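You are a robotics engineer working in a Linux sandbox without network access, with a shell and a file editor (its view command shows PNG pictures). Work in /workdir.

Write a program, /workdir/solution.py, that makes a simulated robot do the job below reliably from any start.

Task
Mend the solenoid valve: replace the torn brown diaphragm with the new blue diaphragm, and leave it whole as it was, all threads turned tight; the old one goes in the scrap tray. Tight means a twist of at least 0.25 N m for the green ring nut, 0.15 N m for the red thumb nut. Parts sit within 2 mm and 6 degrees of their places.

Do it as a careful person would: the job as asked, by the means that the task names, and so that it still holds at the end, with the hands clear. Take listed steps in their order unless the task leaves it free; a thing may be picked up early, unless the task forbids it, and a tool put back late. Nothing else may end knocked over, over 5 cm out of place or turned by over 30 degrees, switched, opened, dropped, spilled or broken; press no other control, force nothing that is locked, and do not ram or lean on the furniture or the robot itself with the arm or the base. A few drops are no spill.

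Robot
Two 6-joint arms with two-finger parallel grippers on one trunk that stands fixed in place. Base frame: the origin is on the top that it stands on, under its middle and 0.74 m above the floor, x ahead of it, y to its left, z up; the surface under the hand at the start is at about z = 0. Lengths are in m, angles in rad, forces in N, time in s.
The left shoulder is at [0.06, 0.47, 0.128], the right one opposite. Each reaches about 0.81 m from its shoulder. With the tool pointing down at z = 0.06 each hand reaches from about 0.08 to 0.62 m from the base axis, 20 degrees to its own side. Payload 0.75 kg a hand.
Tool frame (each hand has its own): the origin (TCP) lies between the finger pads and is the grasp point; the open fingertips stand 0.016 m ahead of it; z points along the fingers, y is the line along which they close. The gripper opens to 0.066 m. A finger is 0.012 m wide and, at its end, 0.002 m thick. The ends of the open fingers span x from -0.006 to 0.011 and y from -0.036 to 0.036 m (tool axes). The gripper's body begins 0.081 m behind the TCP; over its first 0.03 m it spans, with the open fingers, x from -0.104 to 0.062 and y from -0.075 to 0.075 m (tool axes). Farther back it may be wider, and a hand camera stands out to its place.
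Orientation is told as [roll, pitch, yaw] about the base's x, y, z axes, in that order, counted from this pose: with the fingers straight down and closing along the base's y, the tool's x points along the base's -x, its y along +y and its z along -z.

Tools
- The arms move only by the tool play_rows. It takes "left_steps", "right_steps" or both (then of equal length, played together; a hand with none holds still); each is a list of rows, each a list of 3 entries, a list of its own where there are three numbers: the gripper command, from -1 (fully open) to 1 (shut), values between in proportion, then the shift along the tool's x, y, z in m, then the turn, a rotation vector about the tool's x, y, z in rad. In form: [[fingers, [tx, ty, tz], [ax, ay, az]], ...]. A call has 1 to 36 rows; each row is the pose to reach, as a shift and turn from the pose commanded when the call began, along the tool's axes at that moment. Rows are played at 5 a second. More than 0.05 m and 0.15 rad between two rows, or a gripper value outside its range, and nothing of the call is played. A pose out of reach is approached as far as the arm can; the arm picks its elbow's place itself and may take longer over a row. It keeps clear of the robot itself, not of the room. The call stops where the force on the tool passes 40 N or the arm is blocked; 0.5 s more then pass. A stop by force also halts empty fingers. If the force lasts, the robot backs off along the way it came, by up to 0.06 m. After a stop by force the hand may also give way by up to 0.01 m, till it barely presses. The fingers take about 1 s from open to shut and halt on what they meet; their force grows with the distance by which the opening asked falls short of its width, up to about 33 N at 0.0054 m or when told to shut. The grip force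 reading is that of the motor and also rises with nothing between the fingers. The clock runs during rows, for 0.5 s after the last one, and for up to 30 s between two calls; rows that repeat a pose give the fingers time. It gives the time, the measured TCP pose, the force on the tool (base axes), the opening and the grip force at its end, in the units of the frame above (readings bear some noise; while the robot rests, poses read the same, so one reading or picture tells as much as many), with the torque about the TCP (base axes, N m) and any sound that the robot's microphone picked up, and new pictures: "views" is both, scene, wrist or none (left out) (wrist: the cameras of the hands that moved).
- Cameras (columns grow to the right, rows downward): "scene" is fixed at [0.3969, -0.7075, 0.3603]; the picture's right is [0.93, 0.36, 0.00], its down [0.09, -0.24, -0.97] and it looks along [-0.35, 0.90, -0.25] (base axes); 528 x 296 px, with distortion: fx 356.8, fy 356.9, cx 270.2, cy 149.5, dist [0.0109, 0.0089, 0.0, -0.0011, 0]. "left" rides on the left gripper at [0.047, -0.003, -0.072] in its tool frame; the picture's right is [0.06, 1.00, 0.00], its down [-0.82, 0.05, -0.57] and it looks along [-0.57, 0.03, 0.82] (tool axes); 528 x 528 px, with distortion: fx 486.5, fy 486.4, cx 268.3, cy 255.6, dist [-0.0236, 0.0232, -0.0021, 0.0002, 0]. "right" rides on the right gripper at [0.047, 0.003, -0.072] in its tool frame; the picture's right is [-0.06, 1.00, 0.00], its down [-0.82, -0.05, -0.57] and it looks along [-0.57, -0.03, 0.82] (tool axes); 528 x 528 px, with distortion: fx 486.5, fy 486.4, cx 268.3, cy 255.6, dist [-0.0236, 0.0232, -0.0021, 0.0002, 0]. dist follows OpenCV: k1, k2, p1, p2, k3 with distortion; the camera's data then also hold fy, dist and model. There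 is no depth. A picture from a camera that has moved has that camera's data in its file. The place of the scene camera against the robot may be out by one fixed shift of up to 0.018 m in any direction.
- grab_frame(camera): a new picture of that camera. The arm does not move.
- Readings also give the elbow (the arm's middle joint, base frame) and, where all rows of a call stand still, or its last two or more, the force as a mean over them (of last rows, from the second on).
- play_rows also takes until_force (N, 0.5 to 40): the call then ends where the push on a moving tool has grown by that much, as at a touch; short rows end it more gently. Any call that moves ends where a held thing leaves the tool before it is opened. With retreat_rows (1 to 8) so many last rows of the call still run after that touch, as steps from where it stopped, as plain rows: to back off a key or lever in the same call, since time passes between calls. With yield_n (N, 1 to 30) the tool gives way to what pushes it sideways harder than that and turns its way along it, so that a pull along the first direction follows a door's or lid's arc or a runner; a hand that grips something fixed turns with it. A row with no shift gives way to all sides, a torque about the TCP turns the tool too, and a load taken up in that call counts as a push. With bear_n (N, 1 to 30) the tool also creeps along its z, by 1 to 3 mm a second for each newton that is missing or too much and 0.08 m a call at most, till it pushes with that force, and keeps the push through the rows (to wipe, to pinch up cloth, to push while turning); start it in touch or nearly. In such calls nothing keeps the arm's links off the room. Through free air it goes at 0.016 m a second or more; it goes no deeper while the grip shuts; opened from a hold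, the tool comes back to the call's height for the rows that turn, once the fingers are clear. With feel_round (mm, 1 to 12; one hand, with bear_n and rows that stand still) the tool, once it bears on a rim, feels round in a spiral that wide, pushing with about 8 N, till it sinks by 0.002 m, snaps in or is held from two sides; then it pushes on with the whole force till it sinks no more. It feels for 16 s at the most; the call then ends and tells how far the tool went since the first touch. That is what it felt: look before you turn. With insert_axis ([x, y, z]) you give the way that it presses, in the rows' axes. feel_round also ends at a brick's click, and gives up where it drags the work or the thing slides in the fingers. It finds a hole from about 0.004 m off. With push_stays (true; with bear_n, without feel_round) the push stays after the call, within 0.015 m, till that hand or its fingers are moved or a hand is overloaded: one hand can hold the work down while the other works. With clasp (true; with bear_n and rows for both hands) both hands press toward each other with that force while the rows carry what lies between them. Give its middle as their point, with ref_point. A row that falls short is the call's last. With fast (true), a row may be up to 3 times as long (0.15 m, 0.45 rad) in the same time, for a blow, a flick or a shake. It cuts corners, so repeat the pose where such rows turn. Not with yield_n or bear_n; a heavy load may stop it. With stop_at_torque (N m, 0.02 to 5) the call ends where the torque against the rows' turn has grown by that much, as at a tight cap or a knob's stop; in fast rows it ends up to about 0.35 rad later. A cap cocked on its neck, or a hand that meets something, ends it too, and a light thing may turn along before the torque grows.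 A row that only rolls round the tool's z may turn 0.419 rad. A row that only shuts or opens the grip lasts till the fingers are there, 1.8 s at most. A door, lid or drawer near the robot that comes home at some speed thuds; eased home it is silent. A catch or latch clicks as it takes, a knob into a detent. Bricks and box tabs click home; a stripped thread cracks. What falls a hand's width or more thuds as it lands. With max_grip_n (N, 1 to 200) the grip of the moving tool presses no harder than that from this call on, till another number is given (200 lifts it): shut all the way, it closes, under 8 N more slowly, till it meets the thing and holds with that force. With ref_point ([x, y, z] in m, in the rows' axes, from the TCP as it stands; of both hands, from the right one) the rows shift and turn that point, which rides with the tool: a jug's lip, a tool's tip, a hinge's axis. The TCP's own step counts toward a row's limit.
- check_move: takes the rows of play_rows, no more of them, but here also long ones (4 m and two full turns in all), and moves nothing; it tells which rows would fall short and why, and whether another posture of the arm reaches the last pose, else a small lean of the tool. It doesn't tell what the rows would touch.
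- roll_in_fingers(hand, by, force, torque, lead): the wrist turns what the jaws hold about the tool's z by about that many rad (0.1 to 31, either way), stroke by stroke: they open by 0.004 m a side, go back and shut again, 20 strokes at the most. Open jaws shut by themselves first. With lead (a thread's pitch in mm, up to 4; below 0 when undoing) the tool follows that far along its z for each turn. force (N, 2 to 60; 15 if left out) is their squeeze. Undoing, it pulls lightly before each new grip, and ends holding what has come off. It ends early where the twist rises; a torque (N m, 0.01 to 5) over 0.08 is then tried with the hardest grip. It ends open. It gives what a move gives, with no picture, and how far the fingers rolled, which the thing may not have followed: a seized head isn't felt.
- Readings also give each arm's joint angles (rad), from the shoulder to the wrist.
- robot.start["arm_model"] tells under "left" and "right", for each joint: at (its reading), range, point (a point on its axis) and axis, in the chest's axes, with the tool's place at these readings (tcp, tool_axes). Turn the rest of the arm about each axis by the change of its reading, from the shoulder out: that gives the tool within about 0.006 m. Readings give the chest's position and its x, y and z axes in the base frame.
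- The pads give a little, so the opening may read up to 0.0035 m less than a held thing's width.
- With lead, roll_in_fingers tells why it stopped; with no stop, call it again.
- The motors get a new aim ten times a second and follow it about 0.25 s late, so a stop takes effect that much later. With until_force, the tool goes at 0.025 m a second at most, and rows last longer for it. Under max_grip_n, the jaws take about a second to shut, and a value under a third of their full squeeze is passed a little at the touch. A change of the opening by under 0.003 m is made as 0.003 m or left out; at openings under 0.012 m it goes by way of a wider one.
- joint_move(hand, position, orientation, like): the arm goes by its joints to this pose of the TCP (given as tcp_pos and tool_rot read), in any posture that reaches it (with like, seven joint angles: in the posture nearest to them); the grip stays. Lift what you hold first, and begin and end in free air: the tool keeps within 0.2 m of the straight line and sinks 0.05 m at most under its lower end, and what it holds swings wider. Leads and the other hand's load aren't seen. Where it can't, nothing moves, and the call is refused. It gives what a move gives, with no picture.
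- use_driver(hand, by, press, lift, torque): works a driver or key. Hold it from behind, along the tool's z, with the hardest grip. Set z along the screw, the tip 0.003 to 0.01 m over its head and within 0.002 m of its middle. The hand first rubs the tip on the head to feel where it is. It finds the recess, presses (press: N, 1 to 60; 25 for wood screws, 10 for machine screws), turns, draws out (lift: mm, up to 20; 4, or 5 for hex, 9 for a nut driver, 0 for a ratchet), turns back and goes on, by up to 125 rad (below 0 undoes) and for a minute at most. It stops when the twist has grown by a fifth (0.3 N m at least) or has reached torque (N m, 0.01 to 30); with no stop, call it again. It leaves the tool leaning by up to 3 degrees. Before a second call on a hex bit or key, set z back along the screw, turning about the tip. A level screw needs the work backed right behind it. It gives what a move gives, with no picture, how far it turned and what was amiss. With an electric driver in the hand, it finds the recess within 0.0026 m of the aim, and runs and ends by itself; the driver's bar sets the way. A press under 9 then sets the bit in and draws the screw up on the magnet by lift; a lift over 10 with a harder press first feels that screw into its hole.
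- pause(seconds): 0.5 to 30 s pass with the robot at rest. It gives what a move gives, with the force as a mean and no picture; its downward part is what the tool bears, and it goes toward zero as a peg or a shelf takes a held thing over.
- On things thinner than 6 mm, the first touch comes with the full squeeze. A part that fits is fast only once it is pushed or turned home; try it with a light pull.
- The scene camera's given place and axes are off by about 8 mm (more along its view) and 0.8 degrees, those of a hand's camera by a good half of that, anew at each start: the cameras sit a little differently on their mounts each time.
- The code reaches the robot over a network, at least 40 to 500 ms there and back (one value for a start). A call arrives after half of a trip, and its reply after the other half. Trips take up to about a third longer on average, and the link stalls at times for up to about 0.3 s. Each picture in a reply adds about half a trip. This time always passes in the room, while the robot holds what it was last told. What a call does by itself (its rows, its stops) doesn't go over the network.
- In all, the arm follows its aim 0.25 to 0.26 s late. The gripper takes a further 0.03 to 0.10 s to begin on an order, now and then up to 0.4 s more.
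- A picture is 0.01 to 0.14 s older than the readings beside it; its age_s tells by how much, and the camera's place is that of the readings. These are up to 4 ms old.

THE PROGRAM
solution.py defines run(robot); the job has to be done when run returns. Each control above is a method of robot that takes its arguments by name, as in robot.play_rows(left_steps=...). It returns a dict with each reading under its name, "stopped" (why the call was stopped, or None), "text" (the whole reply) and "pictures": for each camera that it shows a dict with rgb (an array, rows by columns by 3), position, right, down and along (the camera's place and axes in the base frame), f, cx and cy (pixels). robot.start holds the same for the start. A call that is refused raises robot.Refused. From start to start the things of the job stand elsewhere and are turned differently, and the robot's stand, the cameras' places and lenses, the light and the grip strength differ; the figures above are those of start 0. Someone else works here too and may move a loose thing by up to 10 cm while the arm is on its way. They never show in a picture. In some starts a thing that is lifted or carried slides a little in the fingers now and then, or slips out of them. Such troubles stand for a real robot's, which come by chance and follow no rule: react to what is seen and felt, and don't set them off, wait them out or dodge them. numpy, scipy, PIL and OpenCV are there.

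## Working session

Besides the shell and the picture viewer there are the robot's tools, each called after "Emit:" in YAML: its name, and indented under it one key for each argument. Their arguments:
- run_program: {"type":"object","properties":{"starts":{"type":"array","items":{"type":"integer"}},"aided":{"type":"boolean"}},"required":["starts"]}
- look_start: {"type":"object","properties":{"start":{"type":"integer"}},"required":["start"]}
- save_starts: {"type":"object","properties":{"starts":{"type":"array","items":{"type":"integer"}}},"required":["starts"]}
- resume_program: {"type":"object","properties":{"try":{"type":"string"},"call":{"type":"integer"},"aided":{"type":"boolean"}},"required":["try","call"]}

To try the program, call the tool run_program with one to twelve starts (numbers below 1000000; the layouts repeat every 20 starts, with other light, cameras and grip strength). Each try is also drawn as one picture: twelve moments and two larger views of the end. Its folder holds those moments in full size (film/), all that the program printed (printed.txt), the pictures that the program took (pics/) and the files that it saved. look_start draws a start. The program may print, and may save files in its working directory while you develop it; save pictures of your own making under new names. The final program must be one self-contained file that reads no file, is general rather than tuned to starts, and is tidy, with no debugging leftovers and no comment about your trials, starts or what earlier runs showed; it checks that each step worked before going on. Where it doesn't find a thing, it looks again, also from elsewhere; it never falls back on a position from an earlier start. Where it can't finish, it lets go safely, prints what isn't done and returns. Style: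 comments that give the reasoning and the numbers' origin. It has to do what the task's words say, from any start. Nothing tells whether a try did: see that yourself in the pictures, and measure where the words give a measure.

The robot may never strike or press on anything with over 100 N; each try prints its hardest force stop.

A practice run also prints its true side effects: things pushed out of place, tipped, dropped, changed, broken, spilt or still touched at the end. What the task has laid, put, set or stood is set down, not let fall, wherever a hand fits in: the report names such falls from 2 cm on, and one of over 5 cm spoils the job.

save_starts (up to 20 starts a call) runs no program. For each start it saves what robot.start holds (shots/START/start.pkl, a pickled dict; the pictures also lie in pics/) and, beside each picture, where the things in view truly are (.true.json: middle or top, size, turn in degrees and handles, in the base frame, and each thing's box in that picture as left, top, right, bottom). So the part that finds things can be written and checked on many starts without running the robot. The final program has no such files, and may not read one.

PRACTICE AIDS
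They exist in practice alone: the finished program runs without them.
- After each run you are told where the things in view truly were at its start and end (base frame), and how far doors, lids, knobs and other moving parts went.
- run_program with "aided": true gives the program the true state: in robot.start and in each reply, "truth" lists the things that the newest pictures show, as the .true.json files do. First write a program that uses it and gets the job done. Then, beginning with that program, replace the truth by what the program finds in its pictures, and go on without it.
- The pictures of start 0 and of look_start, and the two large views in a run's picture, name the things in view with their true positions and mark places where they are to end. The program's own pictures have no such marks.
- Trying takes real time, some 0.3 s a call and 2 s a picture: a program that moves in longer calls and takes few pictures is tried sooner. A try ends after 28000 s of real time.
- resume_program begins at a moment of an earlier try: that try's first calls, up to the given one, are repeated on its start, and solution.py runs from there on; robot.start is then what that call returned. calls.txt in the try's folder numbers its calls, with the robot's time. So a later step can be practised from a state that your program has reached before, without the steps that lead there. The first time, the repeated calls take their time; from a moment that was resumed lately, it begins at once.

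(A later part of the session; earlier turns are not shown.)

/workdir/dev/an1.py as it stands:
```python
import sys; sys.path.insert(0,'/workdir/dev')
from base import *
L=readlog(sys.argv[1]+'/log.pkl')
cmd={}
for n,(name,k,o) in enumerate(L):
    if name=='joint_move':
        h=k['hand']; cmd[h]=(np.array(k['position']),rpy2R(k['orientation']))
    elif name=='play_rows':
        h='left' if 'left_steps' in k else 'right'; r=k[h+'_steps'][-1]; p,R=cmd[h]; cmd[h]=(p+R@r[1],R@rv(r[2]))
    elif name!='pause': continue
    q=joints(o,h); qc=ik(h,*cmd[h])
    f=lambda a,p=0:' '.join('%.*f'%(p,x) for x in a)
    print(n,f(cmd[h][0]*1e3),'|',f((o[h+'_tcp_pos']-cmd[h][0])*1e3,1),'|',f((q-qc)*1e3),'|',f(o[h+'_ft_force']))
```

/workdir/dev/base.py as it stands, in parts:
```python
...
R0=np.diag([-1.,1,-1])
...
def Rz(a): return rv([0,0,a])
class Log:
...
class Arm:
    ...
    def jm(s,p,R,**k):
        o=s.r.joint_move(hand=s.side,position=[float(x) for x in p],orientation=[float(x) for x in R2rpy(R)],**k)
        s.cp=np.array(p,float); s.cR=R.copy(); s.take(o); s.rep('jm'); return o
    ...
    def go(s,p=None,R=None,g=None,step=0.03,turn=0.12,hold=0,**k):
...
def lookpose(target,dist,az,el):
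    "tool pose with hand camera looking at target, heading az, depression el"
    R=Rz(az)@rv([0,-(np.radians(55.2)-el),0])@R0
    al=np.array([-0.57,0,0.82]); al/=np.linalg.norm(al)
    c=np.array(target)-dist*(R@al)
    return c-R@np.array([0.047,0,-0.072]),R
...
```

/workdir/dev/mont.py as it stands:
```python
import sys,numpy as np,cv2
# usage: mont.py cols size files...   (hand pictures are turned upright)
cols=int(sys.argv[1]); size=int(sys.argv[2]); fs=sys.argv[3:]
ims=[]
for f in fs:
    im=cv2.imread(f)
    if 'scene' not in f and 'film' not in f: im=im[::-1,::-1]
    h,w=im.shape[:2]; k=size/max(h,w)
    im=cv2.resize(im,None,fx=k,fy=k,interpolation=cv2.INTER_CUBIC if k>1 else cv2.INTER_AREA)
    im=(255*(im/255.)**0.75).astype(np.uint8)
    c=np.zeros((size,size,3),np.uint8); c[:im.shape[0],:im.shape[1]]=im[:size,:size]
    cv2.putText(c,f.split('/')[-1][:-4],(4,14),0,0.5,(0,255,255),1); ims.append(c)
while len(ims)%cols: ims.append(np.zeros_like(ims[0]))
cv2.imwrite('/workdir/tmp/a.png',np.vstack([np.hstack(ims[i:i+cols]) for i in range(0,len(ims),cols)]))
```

Emit:
run_program:
  starts: [1]
  aided: true

```text
start 1: the program ran to its end; ended at 95 s after 115 calls; force stops 0; side effects: none; picture: runs/005_start1/film.png
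truly, at the start (base frame, m): new blue diaphragm middle [0.289, 0.274, 0.013], turned 39.0 degrees; grey valve bonnet middle [0.25, 0.0, 0.097], turned -90.0 degrees; solenoid coil middle [0.25, -0.009, 0.11], turned -90.0 degrees; green ring nut middle [0.25, 0.0, 0.065], turned -90.0 degrees; red thumb nut middle [0.25, 0.0, 0.13], turned -90.0 degrees; scrap tray top [0.139, -0.252, 0.004], turned -56.0 degrees; leaflet middle [0.513, -0.024, 0.133], turned -110.0 degrees; scrap tray middle [0.139, -0.252, 0.018], turned -56.0 degrees
truly, at the end (base frame, m): new blue diaphragm middle [0.289, 0.274, 0.013], turned 39.0 degrees; grey valve bonnet middle [0.25, 0.0, 0.097], turned -90.0 degrees; solenoid coil middle [0.25, -0.009, 0.11], turned -90.0 degrees; green ring nut middle [0.25, 0.0, 0.065], turned -90.0 degrees; red thumb nut middle [0.25, 0.0, 0.13], turned -90.0 degrees; scrap tray top [0.139, -0.252, 0.004], turned -56.0 degrees; scrap tray middle [0.139, -0.252, 0.018], turned -56.0 degrees; leaflet middle [0.513, -0.024, 0.133], turned -110.0 degrees
```

```bash
cd /workdir; python dev/an1.py $(ls -d runs/* | tail -1)
```

```text
1 250 -300 280 | 1.9 2.9 -5.7 | 3 22 -1 0 1 0 | 7 9 7
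2 200 20 200 | 1.4 1.0 -1.8 | -4 0 4 2 1 4 | 2 -6 8
3 200 20 200 | 1.1 0.9 -2.0 | -4 0 4 2 -1 4 | 3 -6 8
4 200 20 200 | 1.1 0.9 -2.0 | -4 0 4 2 -1 4 | 1 -6 7
5 200 20 200 | 1.1 0.9 -2.0 | -4 0 4 2 -1 4 | 2 -5 8
6 200 20 200 | 1.1 0.9 -2.0 | -4 0 4 2 -1 4 | 2 -6 8
7 200 20 200 | 1.1 0.9 -2.1 | -4 0 4 2 -1 4 | 3 -6 7
8 200 20 200 | 1.1 0.9 -2.1 | -4 0 4 2 -1 4 | 2 -5 7
9 200 20 200 | 1.1 0.9 -2.1 | -4 0 4 2 -1 4 | 1 -6 8
10 200 20 198 | 1.2 0.1 -1.6 | -4 3 -0 2 1 4 | 2 -5 8
11 200 20 196 | 1.2 0.2 -1.3 | -4 3 -1 2 2 4 | 1 -5 8
12 200 20 194 | 1.0 -0.9 -2.0 | -2 9 -8 2 6 4 | 0 1 3
13 200 20 192 | 0.9 -1.0 -1.1 | -2 11 -15 2 12 1 | 2 -3 8
14 200 20 190 | 0.8 -0.5 -2.1 | -2 11 -11 2 12 3 | 2 -6 8
15 200 20 188 | 0.7 -0.7 -1.0 | -2 11 -15 2 14 1 | 1 -6 8
16 200 20 186 | 0.8 -0.7 -1.9 | -2 13 -15 2 14 1 | 2 -5 7
17 200 20 184 | 0.7 -0.2 -3.2 | -2 14 -11 2 12 -1 | 3 -7 7
18 200 20 182 | 0.7 -0.8 -2.0 | -2 14 -14 2 13 -1 | 2 -7 7
19 200 20 180 | 0.8 -0.4 -3.2 | -2 14 -10 2 13 -1 | 3 -8 8
20 200 20 178 | 0.4 0.2 -4.8 | -2 13 -5 2 8 -1 | 3 -8 7
21 200 20 176 | 0.8 -0.2 -3.8 | -2 13 -8 2 10 -1 | 3 -7 7
22 200 20 176 | 0.8 -0.2 -3.9 | -2 13 -8 2 10 -1 | 2 -7 7
23 200 20 176 | 0.8 -0.2 -3.9 | -2 13 -8 2 10 -1 | 4 -7 7
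24 200 20 178 | 0.8 -0.2 -5.9 | -2 13 -2 2 3 -1 | -2 7 -1
25 200 20 180 | 0.3 1.0 -7.7 | -2 14 5 2 2 -1 | -4 16 -7
26 200 20 182 | -0.2 1.8 -8.7 | -2 14 9 2 4 -1 | -4 16 -7
27 200 20 184 | -0.3 2.2 -10.0 | -2 14 11 2 3 -1 | -4 16 -9
28 200 20 186 | 0.1 1.4 -9.2 | -2 13 10 2 2 -1 | -5 18 -9
29 200 20 188 | 0.1 1.5 -9.0 | -2 13 10 2 3 -1 | -6 17 -9
30 200 20 190 | 0.1 1.0 -8.1 | -2 13 6 2 3 -1 | -6 20 -9
31 200 20 192 | 0.2 1.7 -9.6 | -2 13 11 2 0 -1 | -6 18 -9
32 200 20 194 | 0.2 0.7 -8.0 | -2 13 6 2 1 -1 | -6 20 -8
33 200 20 196 | 0.1 1.0 -9.1 | -2 12 11 2 -1 -1 | -6 20 -9
34 200 20 198 | 0.0 1.3 -9.7 | -2 12 14 2 -3 -1 | -4 20 -10
35 200 20 200 | 0.1 1.4 -9.0 | -2 11 13 2 -1 -1 | -6 20 -10
36 200 20 202 | 0.2 1.1 -7.9 | -2 11 10 2 1 -1 | -6 21 -9
37 200 20 204 | 0.1 1.1 -8.5 | -2 10 12 2 -1 -1 | -6 20 -10
38 200 20 206 | 0.1 1.2 -8.0 | -2 9 11 2 1 -1 | -7 20 -10
39 200 20 208 | -0.1 1.9 -7.6 | -2 9 12 2 2 -1 | -6 21 -10
40 200 20 210 | -0.2 2.0 -7.8 | -2 8 13 2 0 -1 | -6 21 -10
41 200 20 212 | 0.3 0.5 -6.5 | -2 10 5 2 3 -1 | -6 22 -11
42 200 20 214 | 0.3 0.5 -6.5 | -2 11 5 2 3 -1 | -7 22 -11
43 200 20 216 | 0.2 1.1 -6.7 | -2 10 7 2 3 -1 | -7 21 -11
44 200 20 216 | 0.2 1.1 -6.7 | -2 10 7 2 5 -1 | -5 18 -9
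45 200 20 216 | 0.2 1.1 -6.7 | -2 10 7 2 5 -1 | -6 19 -9
46 200 20 214 | 0.4 0.6 -4.7 | -2 11 -2 2 8 -1 | 1 -1 5
47 200 20 212 | 0.4 0.1 -4.8 | -2 12 -3 2 8 -1 | 3 -8 8
48 200 20 210 | 0.5 -0.3 -4.3 | -2 13 -6 2 8 -1 | 3 -9 7
49 200 20 208 | 0.3 0.0 -5.5 | -2 14 -4 2 8 -1 | 3 -9 7
50 200 20 206 | 0.2 0.3 -6.5 | -2 14 -1 2 9 -1 | 4 -10 8
51 200 20 204 | 0.4 0.3 -5.9 | -2 15 -4 2 9 -1 | 3 -9 8
52 200 20 202 | 0.4 0.1 -7.4 | -2 16 -0 2 6 -1 | 3 -11 8
53 200 20 200 | 0.3 0.2 -7.4 | -2 16 -1 2 8 -3 | 2 -11 7
54 200 20 198 | 0.4 -0.1 -6.5 | -2 17 -5 2 11 -3 | 3 -10 7
55 200 20 196 | 0.4 0.3 -8.5 | -2 17 2 2 6 -3 | 3 -12 7
56 200 20 194 | 0.4 -0.1 -7.8 | -2 18 -3 2 6 -3 | 3 -11 7
57 200 20 192 | 0.5 -0.5 -6.3 | -2 18 -8 2 8 -3 | 2 -11 7
58 200 20 190 | 0.5 -0.1 -7.1 | -2 18 -4 2 8 -3 | 3 -12 7
59 200 20 188 | 0.3 -0.1 -7.3 | -2 18 -4 2 8 -3 | 3 -11 7
60 200 20 186 | 0.6 0.4 -8.8 | -2 18 1 2 7 -3 | 4 -12 7
61 200 20 184 | 0.4 0.8 -9.7 | -2 19 3 2 5 -1 | 4 -13 7
62 200 20 184 | 0.4 0.8 -9.8 | -2 19 4 2 5 -1 | 5 -13 7
63 200 20 184 | 0.4 0.8 -9.8 | -2 19 4 2 5 -1 | 5 -13 7
64 200 22 184 | 0.1 -0.3 -11.4 | -1 26 -3 2 7 0 | 5 -14 6
65 200 24 184 | -0.6 -0.7 -15.2 | 0 34 -1 2 8 -1 | 6 -19 7
66 200 26 184 | -0.7 -1.8 -16.8 | 2 41 -8 2 10 1 | 7 -22 5
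67 200 28 184 | -0.8 -1.9 -18.2 | 1 45 -8 2 11 -1 | 6 -21 6
68 200 30 184 | -0.9 -1.9 -17.5 | 2 44 -9 2 13 0 | 6 -22 5
69 200 32 184 | -0.8 -2.1 -17.6 | 3 44 -9 2 12 -0 | 5 -22 6
70 200 34 184 | -1.1 -2.3 -18.0 | 4 46 -9 2 10 1 | 6 -22 5
71 200 36 184 | -0.6 -2.0 -18.3 | 3 42 -5 2 9 0 | 7 -22 4
72 200 36 184 | -0.6 -2.0 -18.4 | 3 42 -4 2 9 0 | 5 -22 6
73 200 36 184 | -0.6 -2.0 -18.4 | 3 42 -4 2 9 0 | 6 -22 6
74 200 34 184 | -0.6 -0.0 -18.4 | 2 35 5 2 5 -1 | 1 -6 -2
75 200 32 184 | -0.6 1.5 -17.6 | 1 28 14 2 1 -2 | -3 8 -8
76 200 30 184 | 0.1 1.8 -14.9 | -1 23 17 2 -3 -4 | -3 12 -9
77 200 28 184 | -0.2 1.9 -11.3 | -0 15 14 2 -2 -3 | -5 16 -8
78 200 26 184 | 0.1 2.6 -7.6 | -1 8 15 2 0 -4 | -6 20 -8
79 200 24 184 | 0.5 3.4 -7.5 | -3 4 20 2 -3 -6 | -6 21 -9
80 200 22 184 | 0.6 2.5 -7.4 | -3 5 16 2 -1 -5 | -6 21 -8
81 200 20 184 | 0.8 3.4 -7.1 | -4 3 18 2 -2 -6 | -6 21 -9
82 200 18 184 | 0.2 2.2 -6.9 | -1 6 13 2 0 -4 | -6 21 -9
83 200 16 184 | -0.1 2.2 -6.8 | -3 7 13 2 1 -4 | -6 21 -8
84 200 14 184 | 0.2 1.4 -7.2 | -2 10 8 2 1 -3 | -6 21 -9
85 200 12 184 | 0.8 2.3 -6.8 | -3 7 11 2 0 -4 | -6 22 -9
86 200 12 184 | 0.6 2.1 -6.7 | -2 7 10 2 2 -4 | -6 23 -9
87 200 12 184 | 0.6 2.1 -6.7 | -2 7 10 2 2 -4 | -6 22 -9
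88 200 14 184 | 0.5 0.1 -6.7 | -1 15 -2 2 7 -3 | 1 -3 2
89 200 16 184 | 0.0 -0.2 -9.6 | 0 22 -5 2 10 -2 | 4 -14 7
90 200 18 184 | -0.6 -0.6 -14.1 | 2 30 -1 2 7 -0 | 5 -19 7
91 200 20 184 | -1.2 -1.5 -17.2 | 3 38 -4 2 9 3 | 7 -21 6
92 200 22 184 | -1.3 -1.7 -18.6 | 3 44 -5 2 9 2 | 6 -24 6
93 200 24 184 | -1.3 -2.1 -18.7 | 4 45 -6 2 10 1 | 6 -22 5
94 200 26 184 | -1.2 -2.5 -17.7 | 4 45 -11 2 14 1 | 7 -22 6
95 200 28 184 | -1.7 -2.5 -18.5 | 5 46 -10 2 11 2 | 7 -24 5
96 200 28 184 | -1.6 -2.5 -18.3 | 5 45 -10 2 11 2 | 7 -22 5
97 200 28 184 | -1.6 -2.5 -18.3 | 5 45 -10 2 11 2 | 7 -23 5
98 202 28 184 | -1.6 -2.0 -18.0 | 4 43 -6 2 10 1 | 3 -12 0
99 204 28 184 | -2.0 -1.5 -18.1 | 4 41 -3 2 9 2 | 3 -11 2
100 206 28 184 | -1.7 -0.5 -17.9 | 3 38 1 2 7 2 | 0 -2 -4
101 208 28 184 | -1.3 0.2 -18.1 | 2 36 5 2 6 1 | -3 8 -7
102 210 28 184 | -0.7 1.0 -18.0 | 0 33 11 2 5 0 | -4 7 -8
103 212 28 184 | -2.3 0.8 -17.6 | 4 31 13 2 3 2 | -3 9 -8
104 212 28 184 | -2.3 0.8 -17.6 | 4 31 13 2 3 2 | -5 9 -8
105 212 28 184 | -2.3 0.8 -17.6 | 4 31 13 2 3 2 | -4 9 -8
106 210 28 184 | -0.3 0.8 -17.6 | 0 33 9 2 5 -2 | 3 -8 -1
107 208 28 184 | 1.7 0.8 -17.6 | -4 36 5 2 6 -6 | 4 -10 2
108 206 28 184 | 2.4 0.5 -17.5 | -6 38 1 2 7 -7 | 3 -9 -0
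109 204 28 184 | 2.2 -0.5 -17.6 | -5 41 -3 2 9 -5 | 5 -12 2
110 202 28 184 | 2.6 -1.1 -17.5 | -5 43 -8 2 10 -6 | 7 -17 4
111 200 28 184 | 2.3 -1.2 -18.2 | -4 45 -8 2 11 -6 | 9 -22 6
112 198 28 184 | 1.5 -1.3 -18.6 | -3 46 -7 2 10 -5 | 8 -22 4
113 196 28 184 | 1.9 -0.7 -19.1 | -3 43 -3 2 8 -6 | 8 -21 4
114 196 28 184 | 1.9 -0.7 -19.1 | -3 43 -3 2 8 -6 | 5 -14 1
115 196 28 184 | 1.9 -0.7 -19.1 | -3 43 -3 2 8 -6 | 6 -14 1
```

```bash
cd /workdir; cat > dev/e3.py <<'E'
def run(robot):
    robot=Log(robot)
    T={t['name']:t for t in robot.start['truth']}
    v=np.array(T['green ring nut']['centre']); v[2]=0
    L=Arm(robot,'left'); R=Arm(robot,'right')
    L.rep=lambda t:None; R.rep=L.rep
    rng=np.random.default_rng(0)
    for A,B,s in ((L,R,1),(R,L,-1)):
        B.jm([0.25,-s*0.3,0.24],R0)
        A.jm([0.2,s*0.2,0.2],Rz(-s*1.0)@R0)
        for g in (-1,-0.4,0.2,0.7,1): A.go(g=g,hold=4,views='wrist')
        A.go(g=-1,hold=4)
        for yaw,z in ((-2.6,0.2),(-2.0,0.22),(-1.4,0.19),(-0.7,0.22),(0,0.19),(0.7,0.22),(1.4,0.19)):
            A.go(v+[0,0,z],Rz(s*yaw)@R0,hold=2,views='wrist')
        A.go(v+[0,0,0.22],R0)
        for az,el,d,off in ((0,1.2,0.3,0.05),(-0.8,1.3,0.3,0.0),(-1.5,1.4,0.3,0.04),(-2.0,1.0,0.3,0),(-1.5,0.8,0.3,0),(-1.0,0.6,0.27,0),(-0.4,0.7,0.25,0),(-0.8,0.45,0.22,0),(-1.9,0.5,0.22,0)):
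            p,Q=lookpose(v+[0,s*off,0.0 if el>1.1 else 0.05 if el>0.55 else 0.08],d,s*az,el)
            A.go(p,Q,hold=2,views='wrist')
        A.go(A.cp+[0,0,0.08])
    L.jm([0.22,0.03,0.2],Rz(-1.57)@R0)
    p,Q=lookpose(np.array([0.22,0.03,0.2]),0.17,1.57,0.1)
    R.jm(p-[0,0.03,0],Q); R.go(p,views='wrist')
    L.go(g=0.3,hold=4); robot.grab_frame(camera='right')
    L.go(g=1,hold=4); robot.grab_frame(camera='right')
    L.go(R=R0,hold=4); robot.grab_frame(camera='right')
    L.go(R=Rz(-0.7)@R0,g=-1,hold=4); robot.grab_frame(camera='right')
E
cat dev/base.py dev/e3.py > solution.py
```

```text
(no output)
```

Emit:
run_program:
  starts: [1,12]
  aided: true

```text
start 1: the program ran to its end; ended at 125 s after 63 calls; force stops 0; side effects: none; picture: runs/006_start1/film.png
truly, at the start (base frame, m): new blue diaphragm middle [0.289, 0.274, 0.013], turned 39.0 degrees; grey valve bonnet middle [0.25, 0.0, 0.097], turned -90.0 degrees; solenoid coil middle [0.25, -0.009, 0.11], turned -90.0 degrees; green ring nut middle [0.25, 0.0, 0.065], turned -90.0 degrees; red thumb nut middle [0.25, 0.0, 0.13], turned -90.0 degrees; scrap tray top [0.139, -0.252, 0.004], turned -56.0 degrees; leaflet middle [0.513, -0.024, 0.133], turned -110.0 degrees; scrap tray middle [0.139, -0.252, 0.018], turned -56.0 degrees
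truly, at the end (base frame, m): new blue diaphragm middle [0.289, 0.274, 0.013], turned 39.0 degrees; grey valve bonnet middle [0.25, 0.0, 0.097], turned -90.0 degrees; solenoid coil middle [0.25, -0.009, 0.11], turned -90.0 degrees; green ring nut middle [0.25, 0.0, 0.065], turned -90.0 degrees; red thumb nut middle [0.25, 0.0, 0.13], turned -90.0 degrees; scrap tray top [0.139, -0.252, 0.004], turned -56.0 degrees; scrap tray middle [0.139, -0.252, 0.018], turned -56.0 degrees; leaflet middle [0.513, -0.024, 0.133], turned -110.0 degrees

start 12: the program ran to its end; ended at 132 s after 63 calls; force stops 0; side effects: none; picture: runs/006_start12/film.png
truly, at the start (base frame, m): new blue diaphragm middle [0.114, 0.223, 0.013], turned -132.0 degrees; grey valve bonnet middle [0.25, 0.0, 0.097], turned -90.0 degrees; solenoid coil middle [0.25, -0.009, 0.11], turned -90.0 degrees; green ring nut middle [0.25, 0.0, 0.065], turned -90.0 degrees; red thumb nut middle [0.25, 0.0, 0.13], turned -90.0 degrees; scrap tray middle [0.222, -0.262, 0.018], turned -60.0 degrees; leaflet middle [0.581, -0.11, 0.133], turned -105.0 degrees
truly, at the end (base frame, m): new blue diaphragm middle [0.114, 0.223, 0.013], turned -132.0 degrees; grey valve bonnet middle [0.25, 0.0, 0.097], turned -90.0 degrees; solenoid coil middle [0.25, -0.009, 0.11], turned -90.0 degrees; green ring nut middle [0.25, 0.0, 0.065], turned -90.0 degrees; red thumb nut middle [0.25, 0.0, 0.13], turned -90.0 degrees; scrap tray middle [0.222, -0.262, 0.018], turned -60.0 degrees; leaflet middle [0.581, -0.11, 0.133], turned -105.0 degrees
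```

```bash
cd /workdir; ls -d runs/*; d=$(ls -d runs/*start1 | tail -1); ls $d/pics | grep png | tr '\n' ' '; python dev/mont.py 3 528 $(ls $d/pics/*png | tail -5) $(ls $d/pics/*left.png | sed -n '2p;4p;6p;15p')
```

```text
runs/002_start1
runs/003_start1
runs/004_start1
runs/005_start1
runs/006_start1
runs/006_start12
000_left.png 000_right.png 000_scene.png 003_left.png 004_left.png 006_left.png 007_left.png 008_left.png 011_left.png 013_left.png 014_left.png 015_left.png 017_left.png 018_left.png 019_left.png 022_left.png 023_left.png 025_left.png 026_left.png 027_left.png 029_left.png 030_left.png 031_left.png 033_left.png 038_right.png 039_right.png 040_right.png 042_right.png 043_right.png 046_right.png 047_right.png 049_right.png 050_right.png 051_right.png 053_right.png 054_right.png 057_right.png 058_right.png 059_right.png 061_right.png 062_right.png 063_right.png 065_right.png 066_right.png 067_right.png 072_right.png 075_right.png 077_right.png 080_right.png 082_right.png 
```

View /workdir/tmp/a.png

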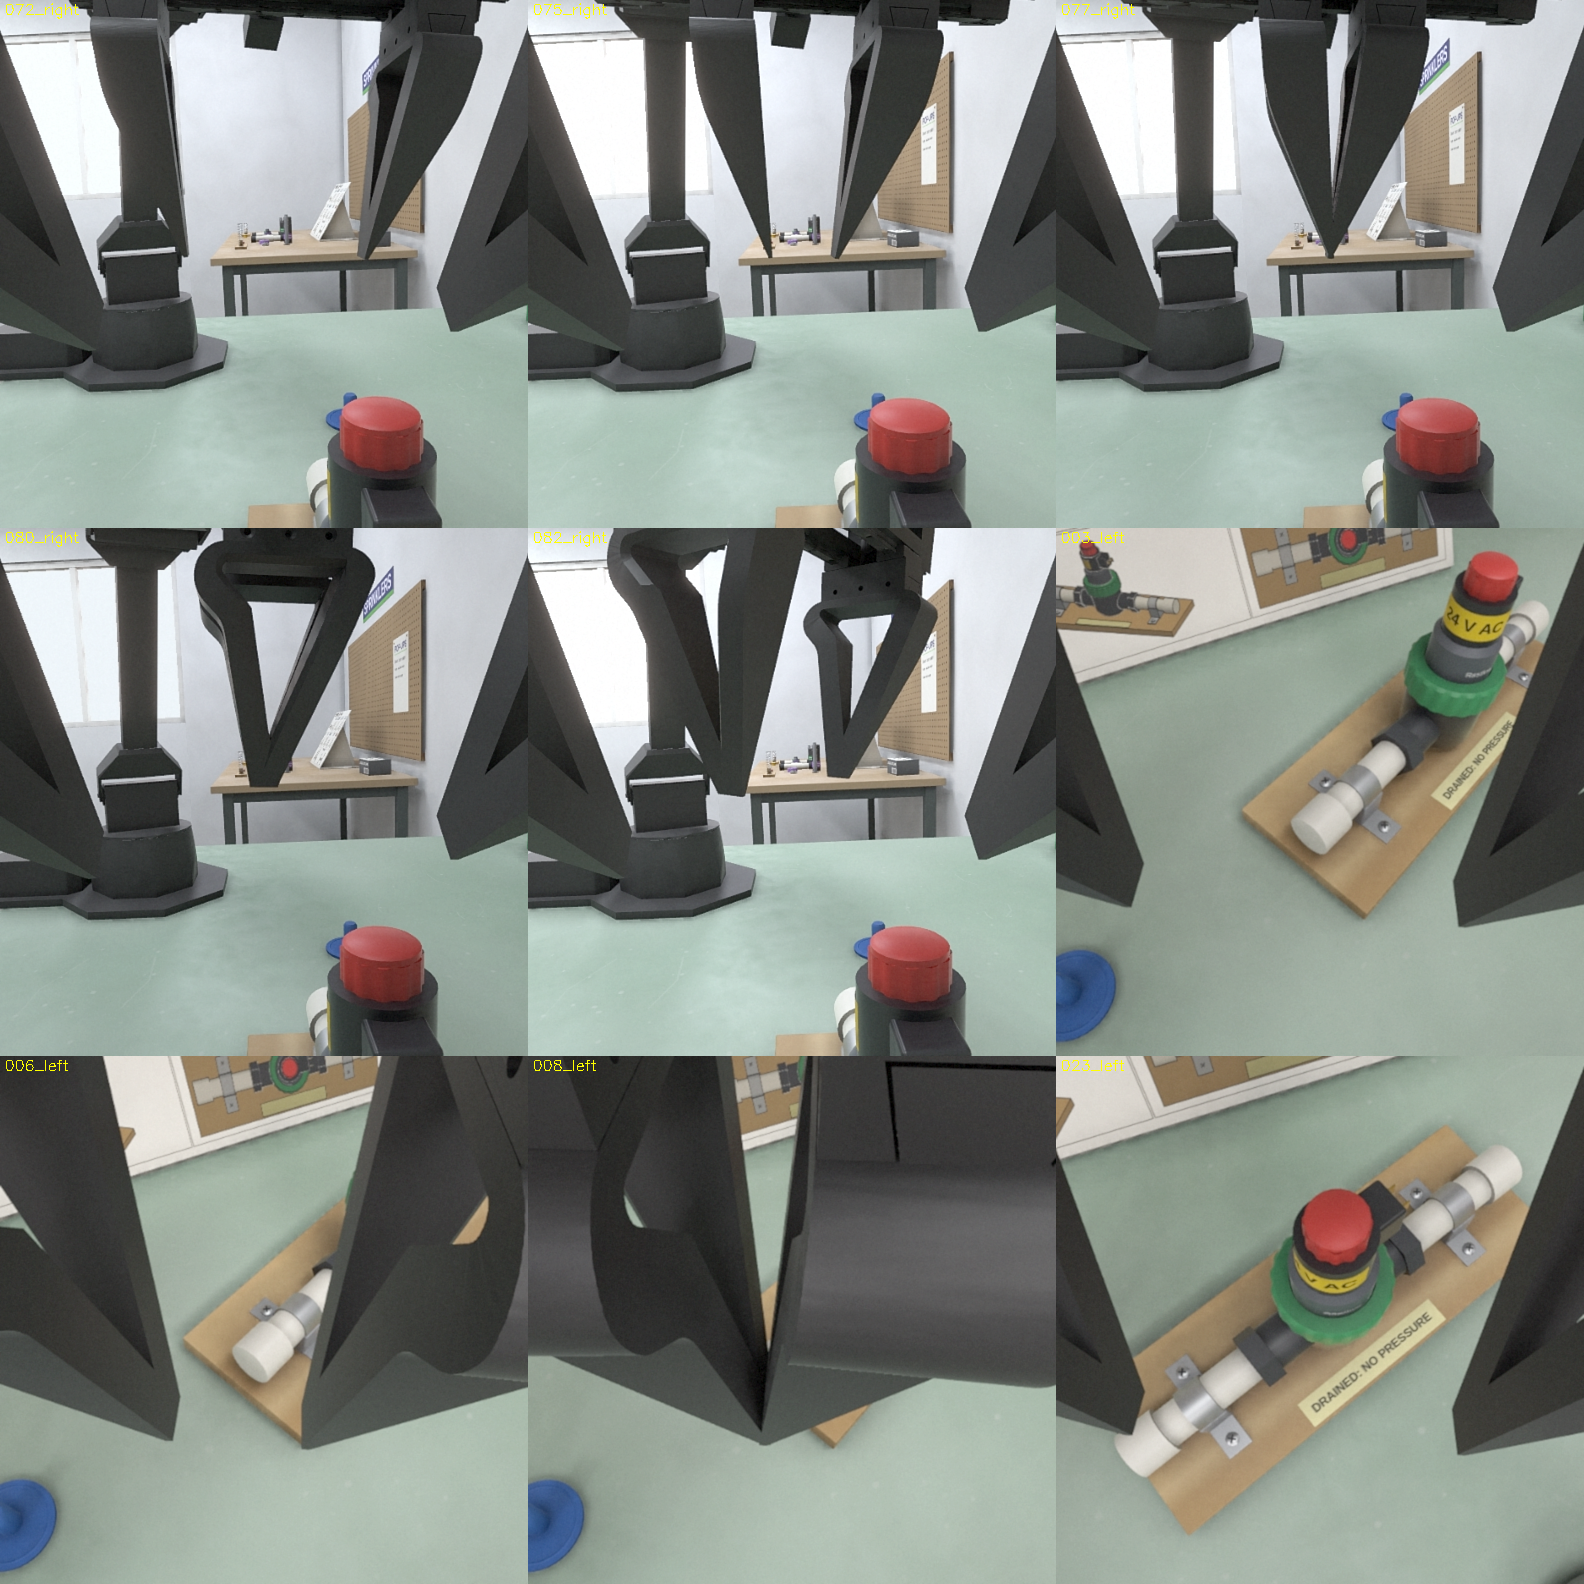

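```bash
cd /workdir; python - <<'E'
import sys; sys.path.insert(0,'/workdir/dev')
from base import *
import json
c=json.load(open('runs/006_start1/pics/023_left.json'))
def ray(u,v,z):
    u,v=527-u,527-v
    d=np.array(c['along'])+np.array(c['right'])*(u-c['cx'])/c['f']+np.array(c['down'])*(v-c['cy'])/c['f']
    o=np.array(c['position']); return (o+d*(z-o[2])/d[2])*1e3
for n,p in dict(b1=(393,70),b2=(107,478),s1=(126,315),s2=(176,383),s3=(360,137),s4=(413,193),l1=(243,349),l2=(258,371),l3=(390,263),l4=(376,244)).items(): print(n,ray(*p,0.012))
print(ray(281,164,0.136),c['position'])
E
python dev/mont.py 2 790 runs/006_start12/pics/0{31,33}_left.png
```

```text
b1 [ 288.587  -140.5992   12.    ]
b2 [220.6183 145.9729  12.    ]
s1 [281.2573  85.055   12.    ]
s2 [233.1812  88.2723  12.    ]
s3 [269.4592 -91.0537  12.    ]
s4 [221.7818 -87.1817  12.    ]
l1 [222.0467  49.086   12.    ]
l2 [207.6382  51.046   12.    ]
l3 [201.1548 -45.7558  12.    ]
l4 [214.5559 -48.1863  12.    ]
[244.0877   2.2488 136.    ] [0.1904, 0.0558, 0.2824]
```

```bash
cd /workdir; python dev/mont.py 2 790 $(ls runs/006_start12/pics/*left.png | tail -3 | head -2)
```

```text
(no output)
```

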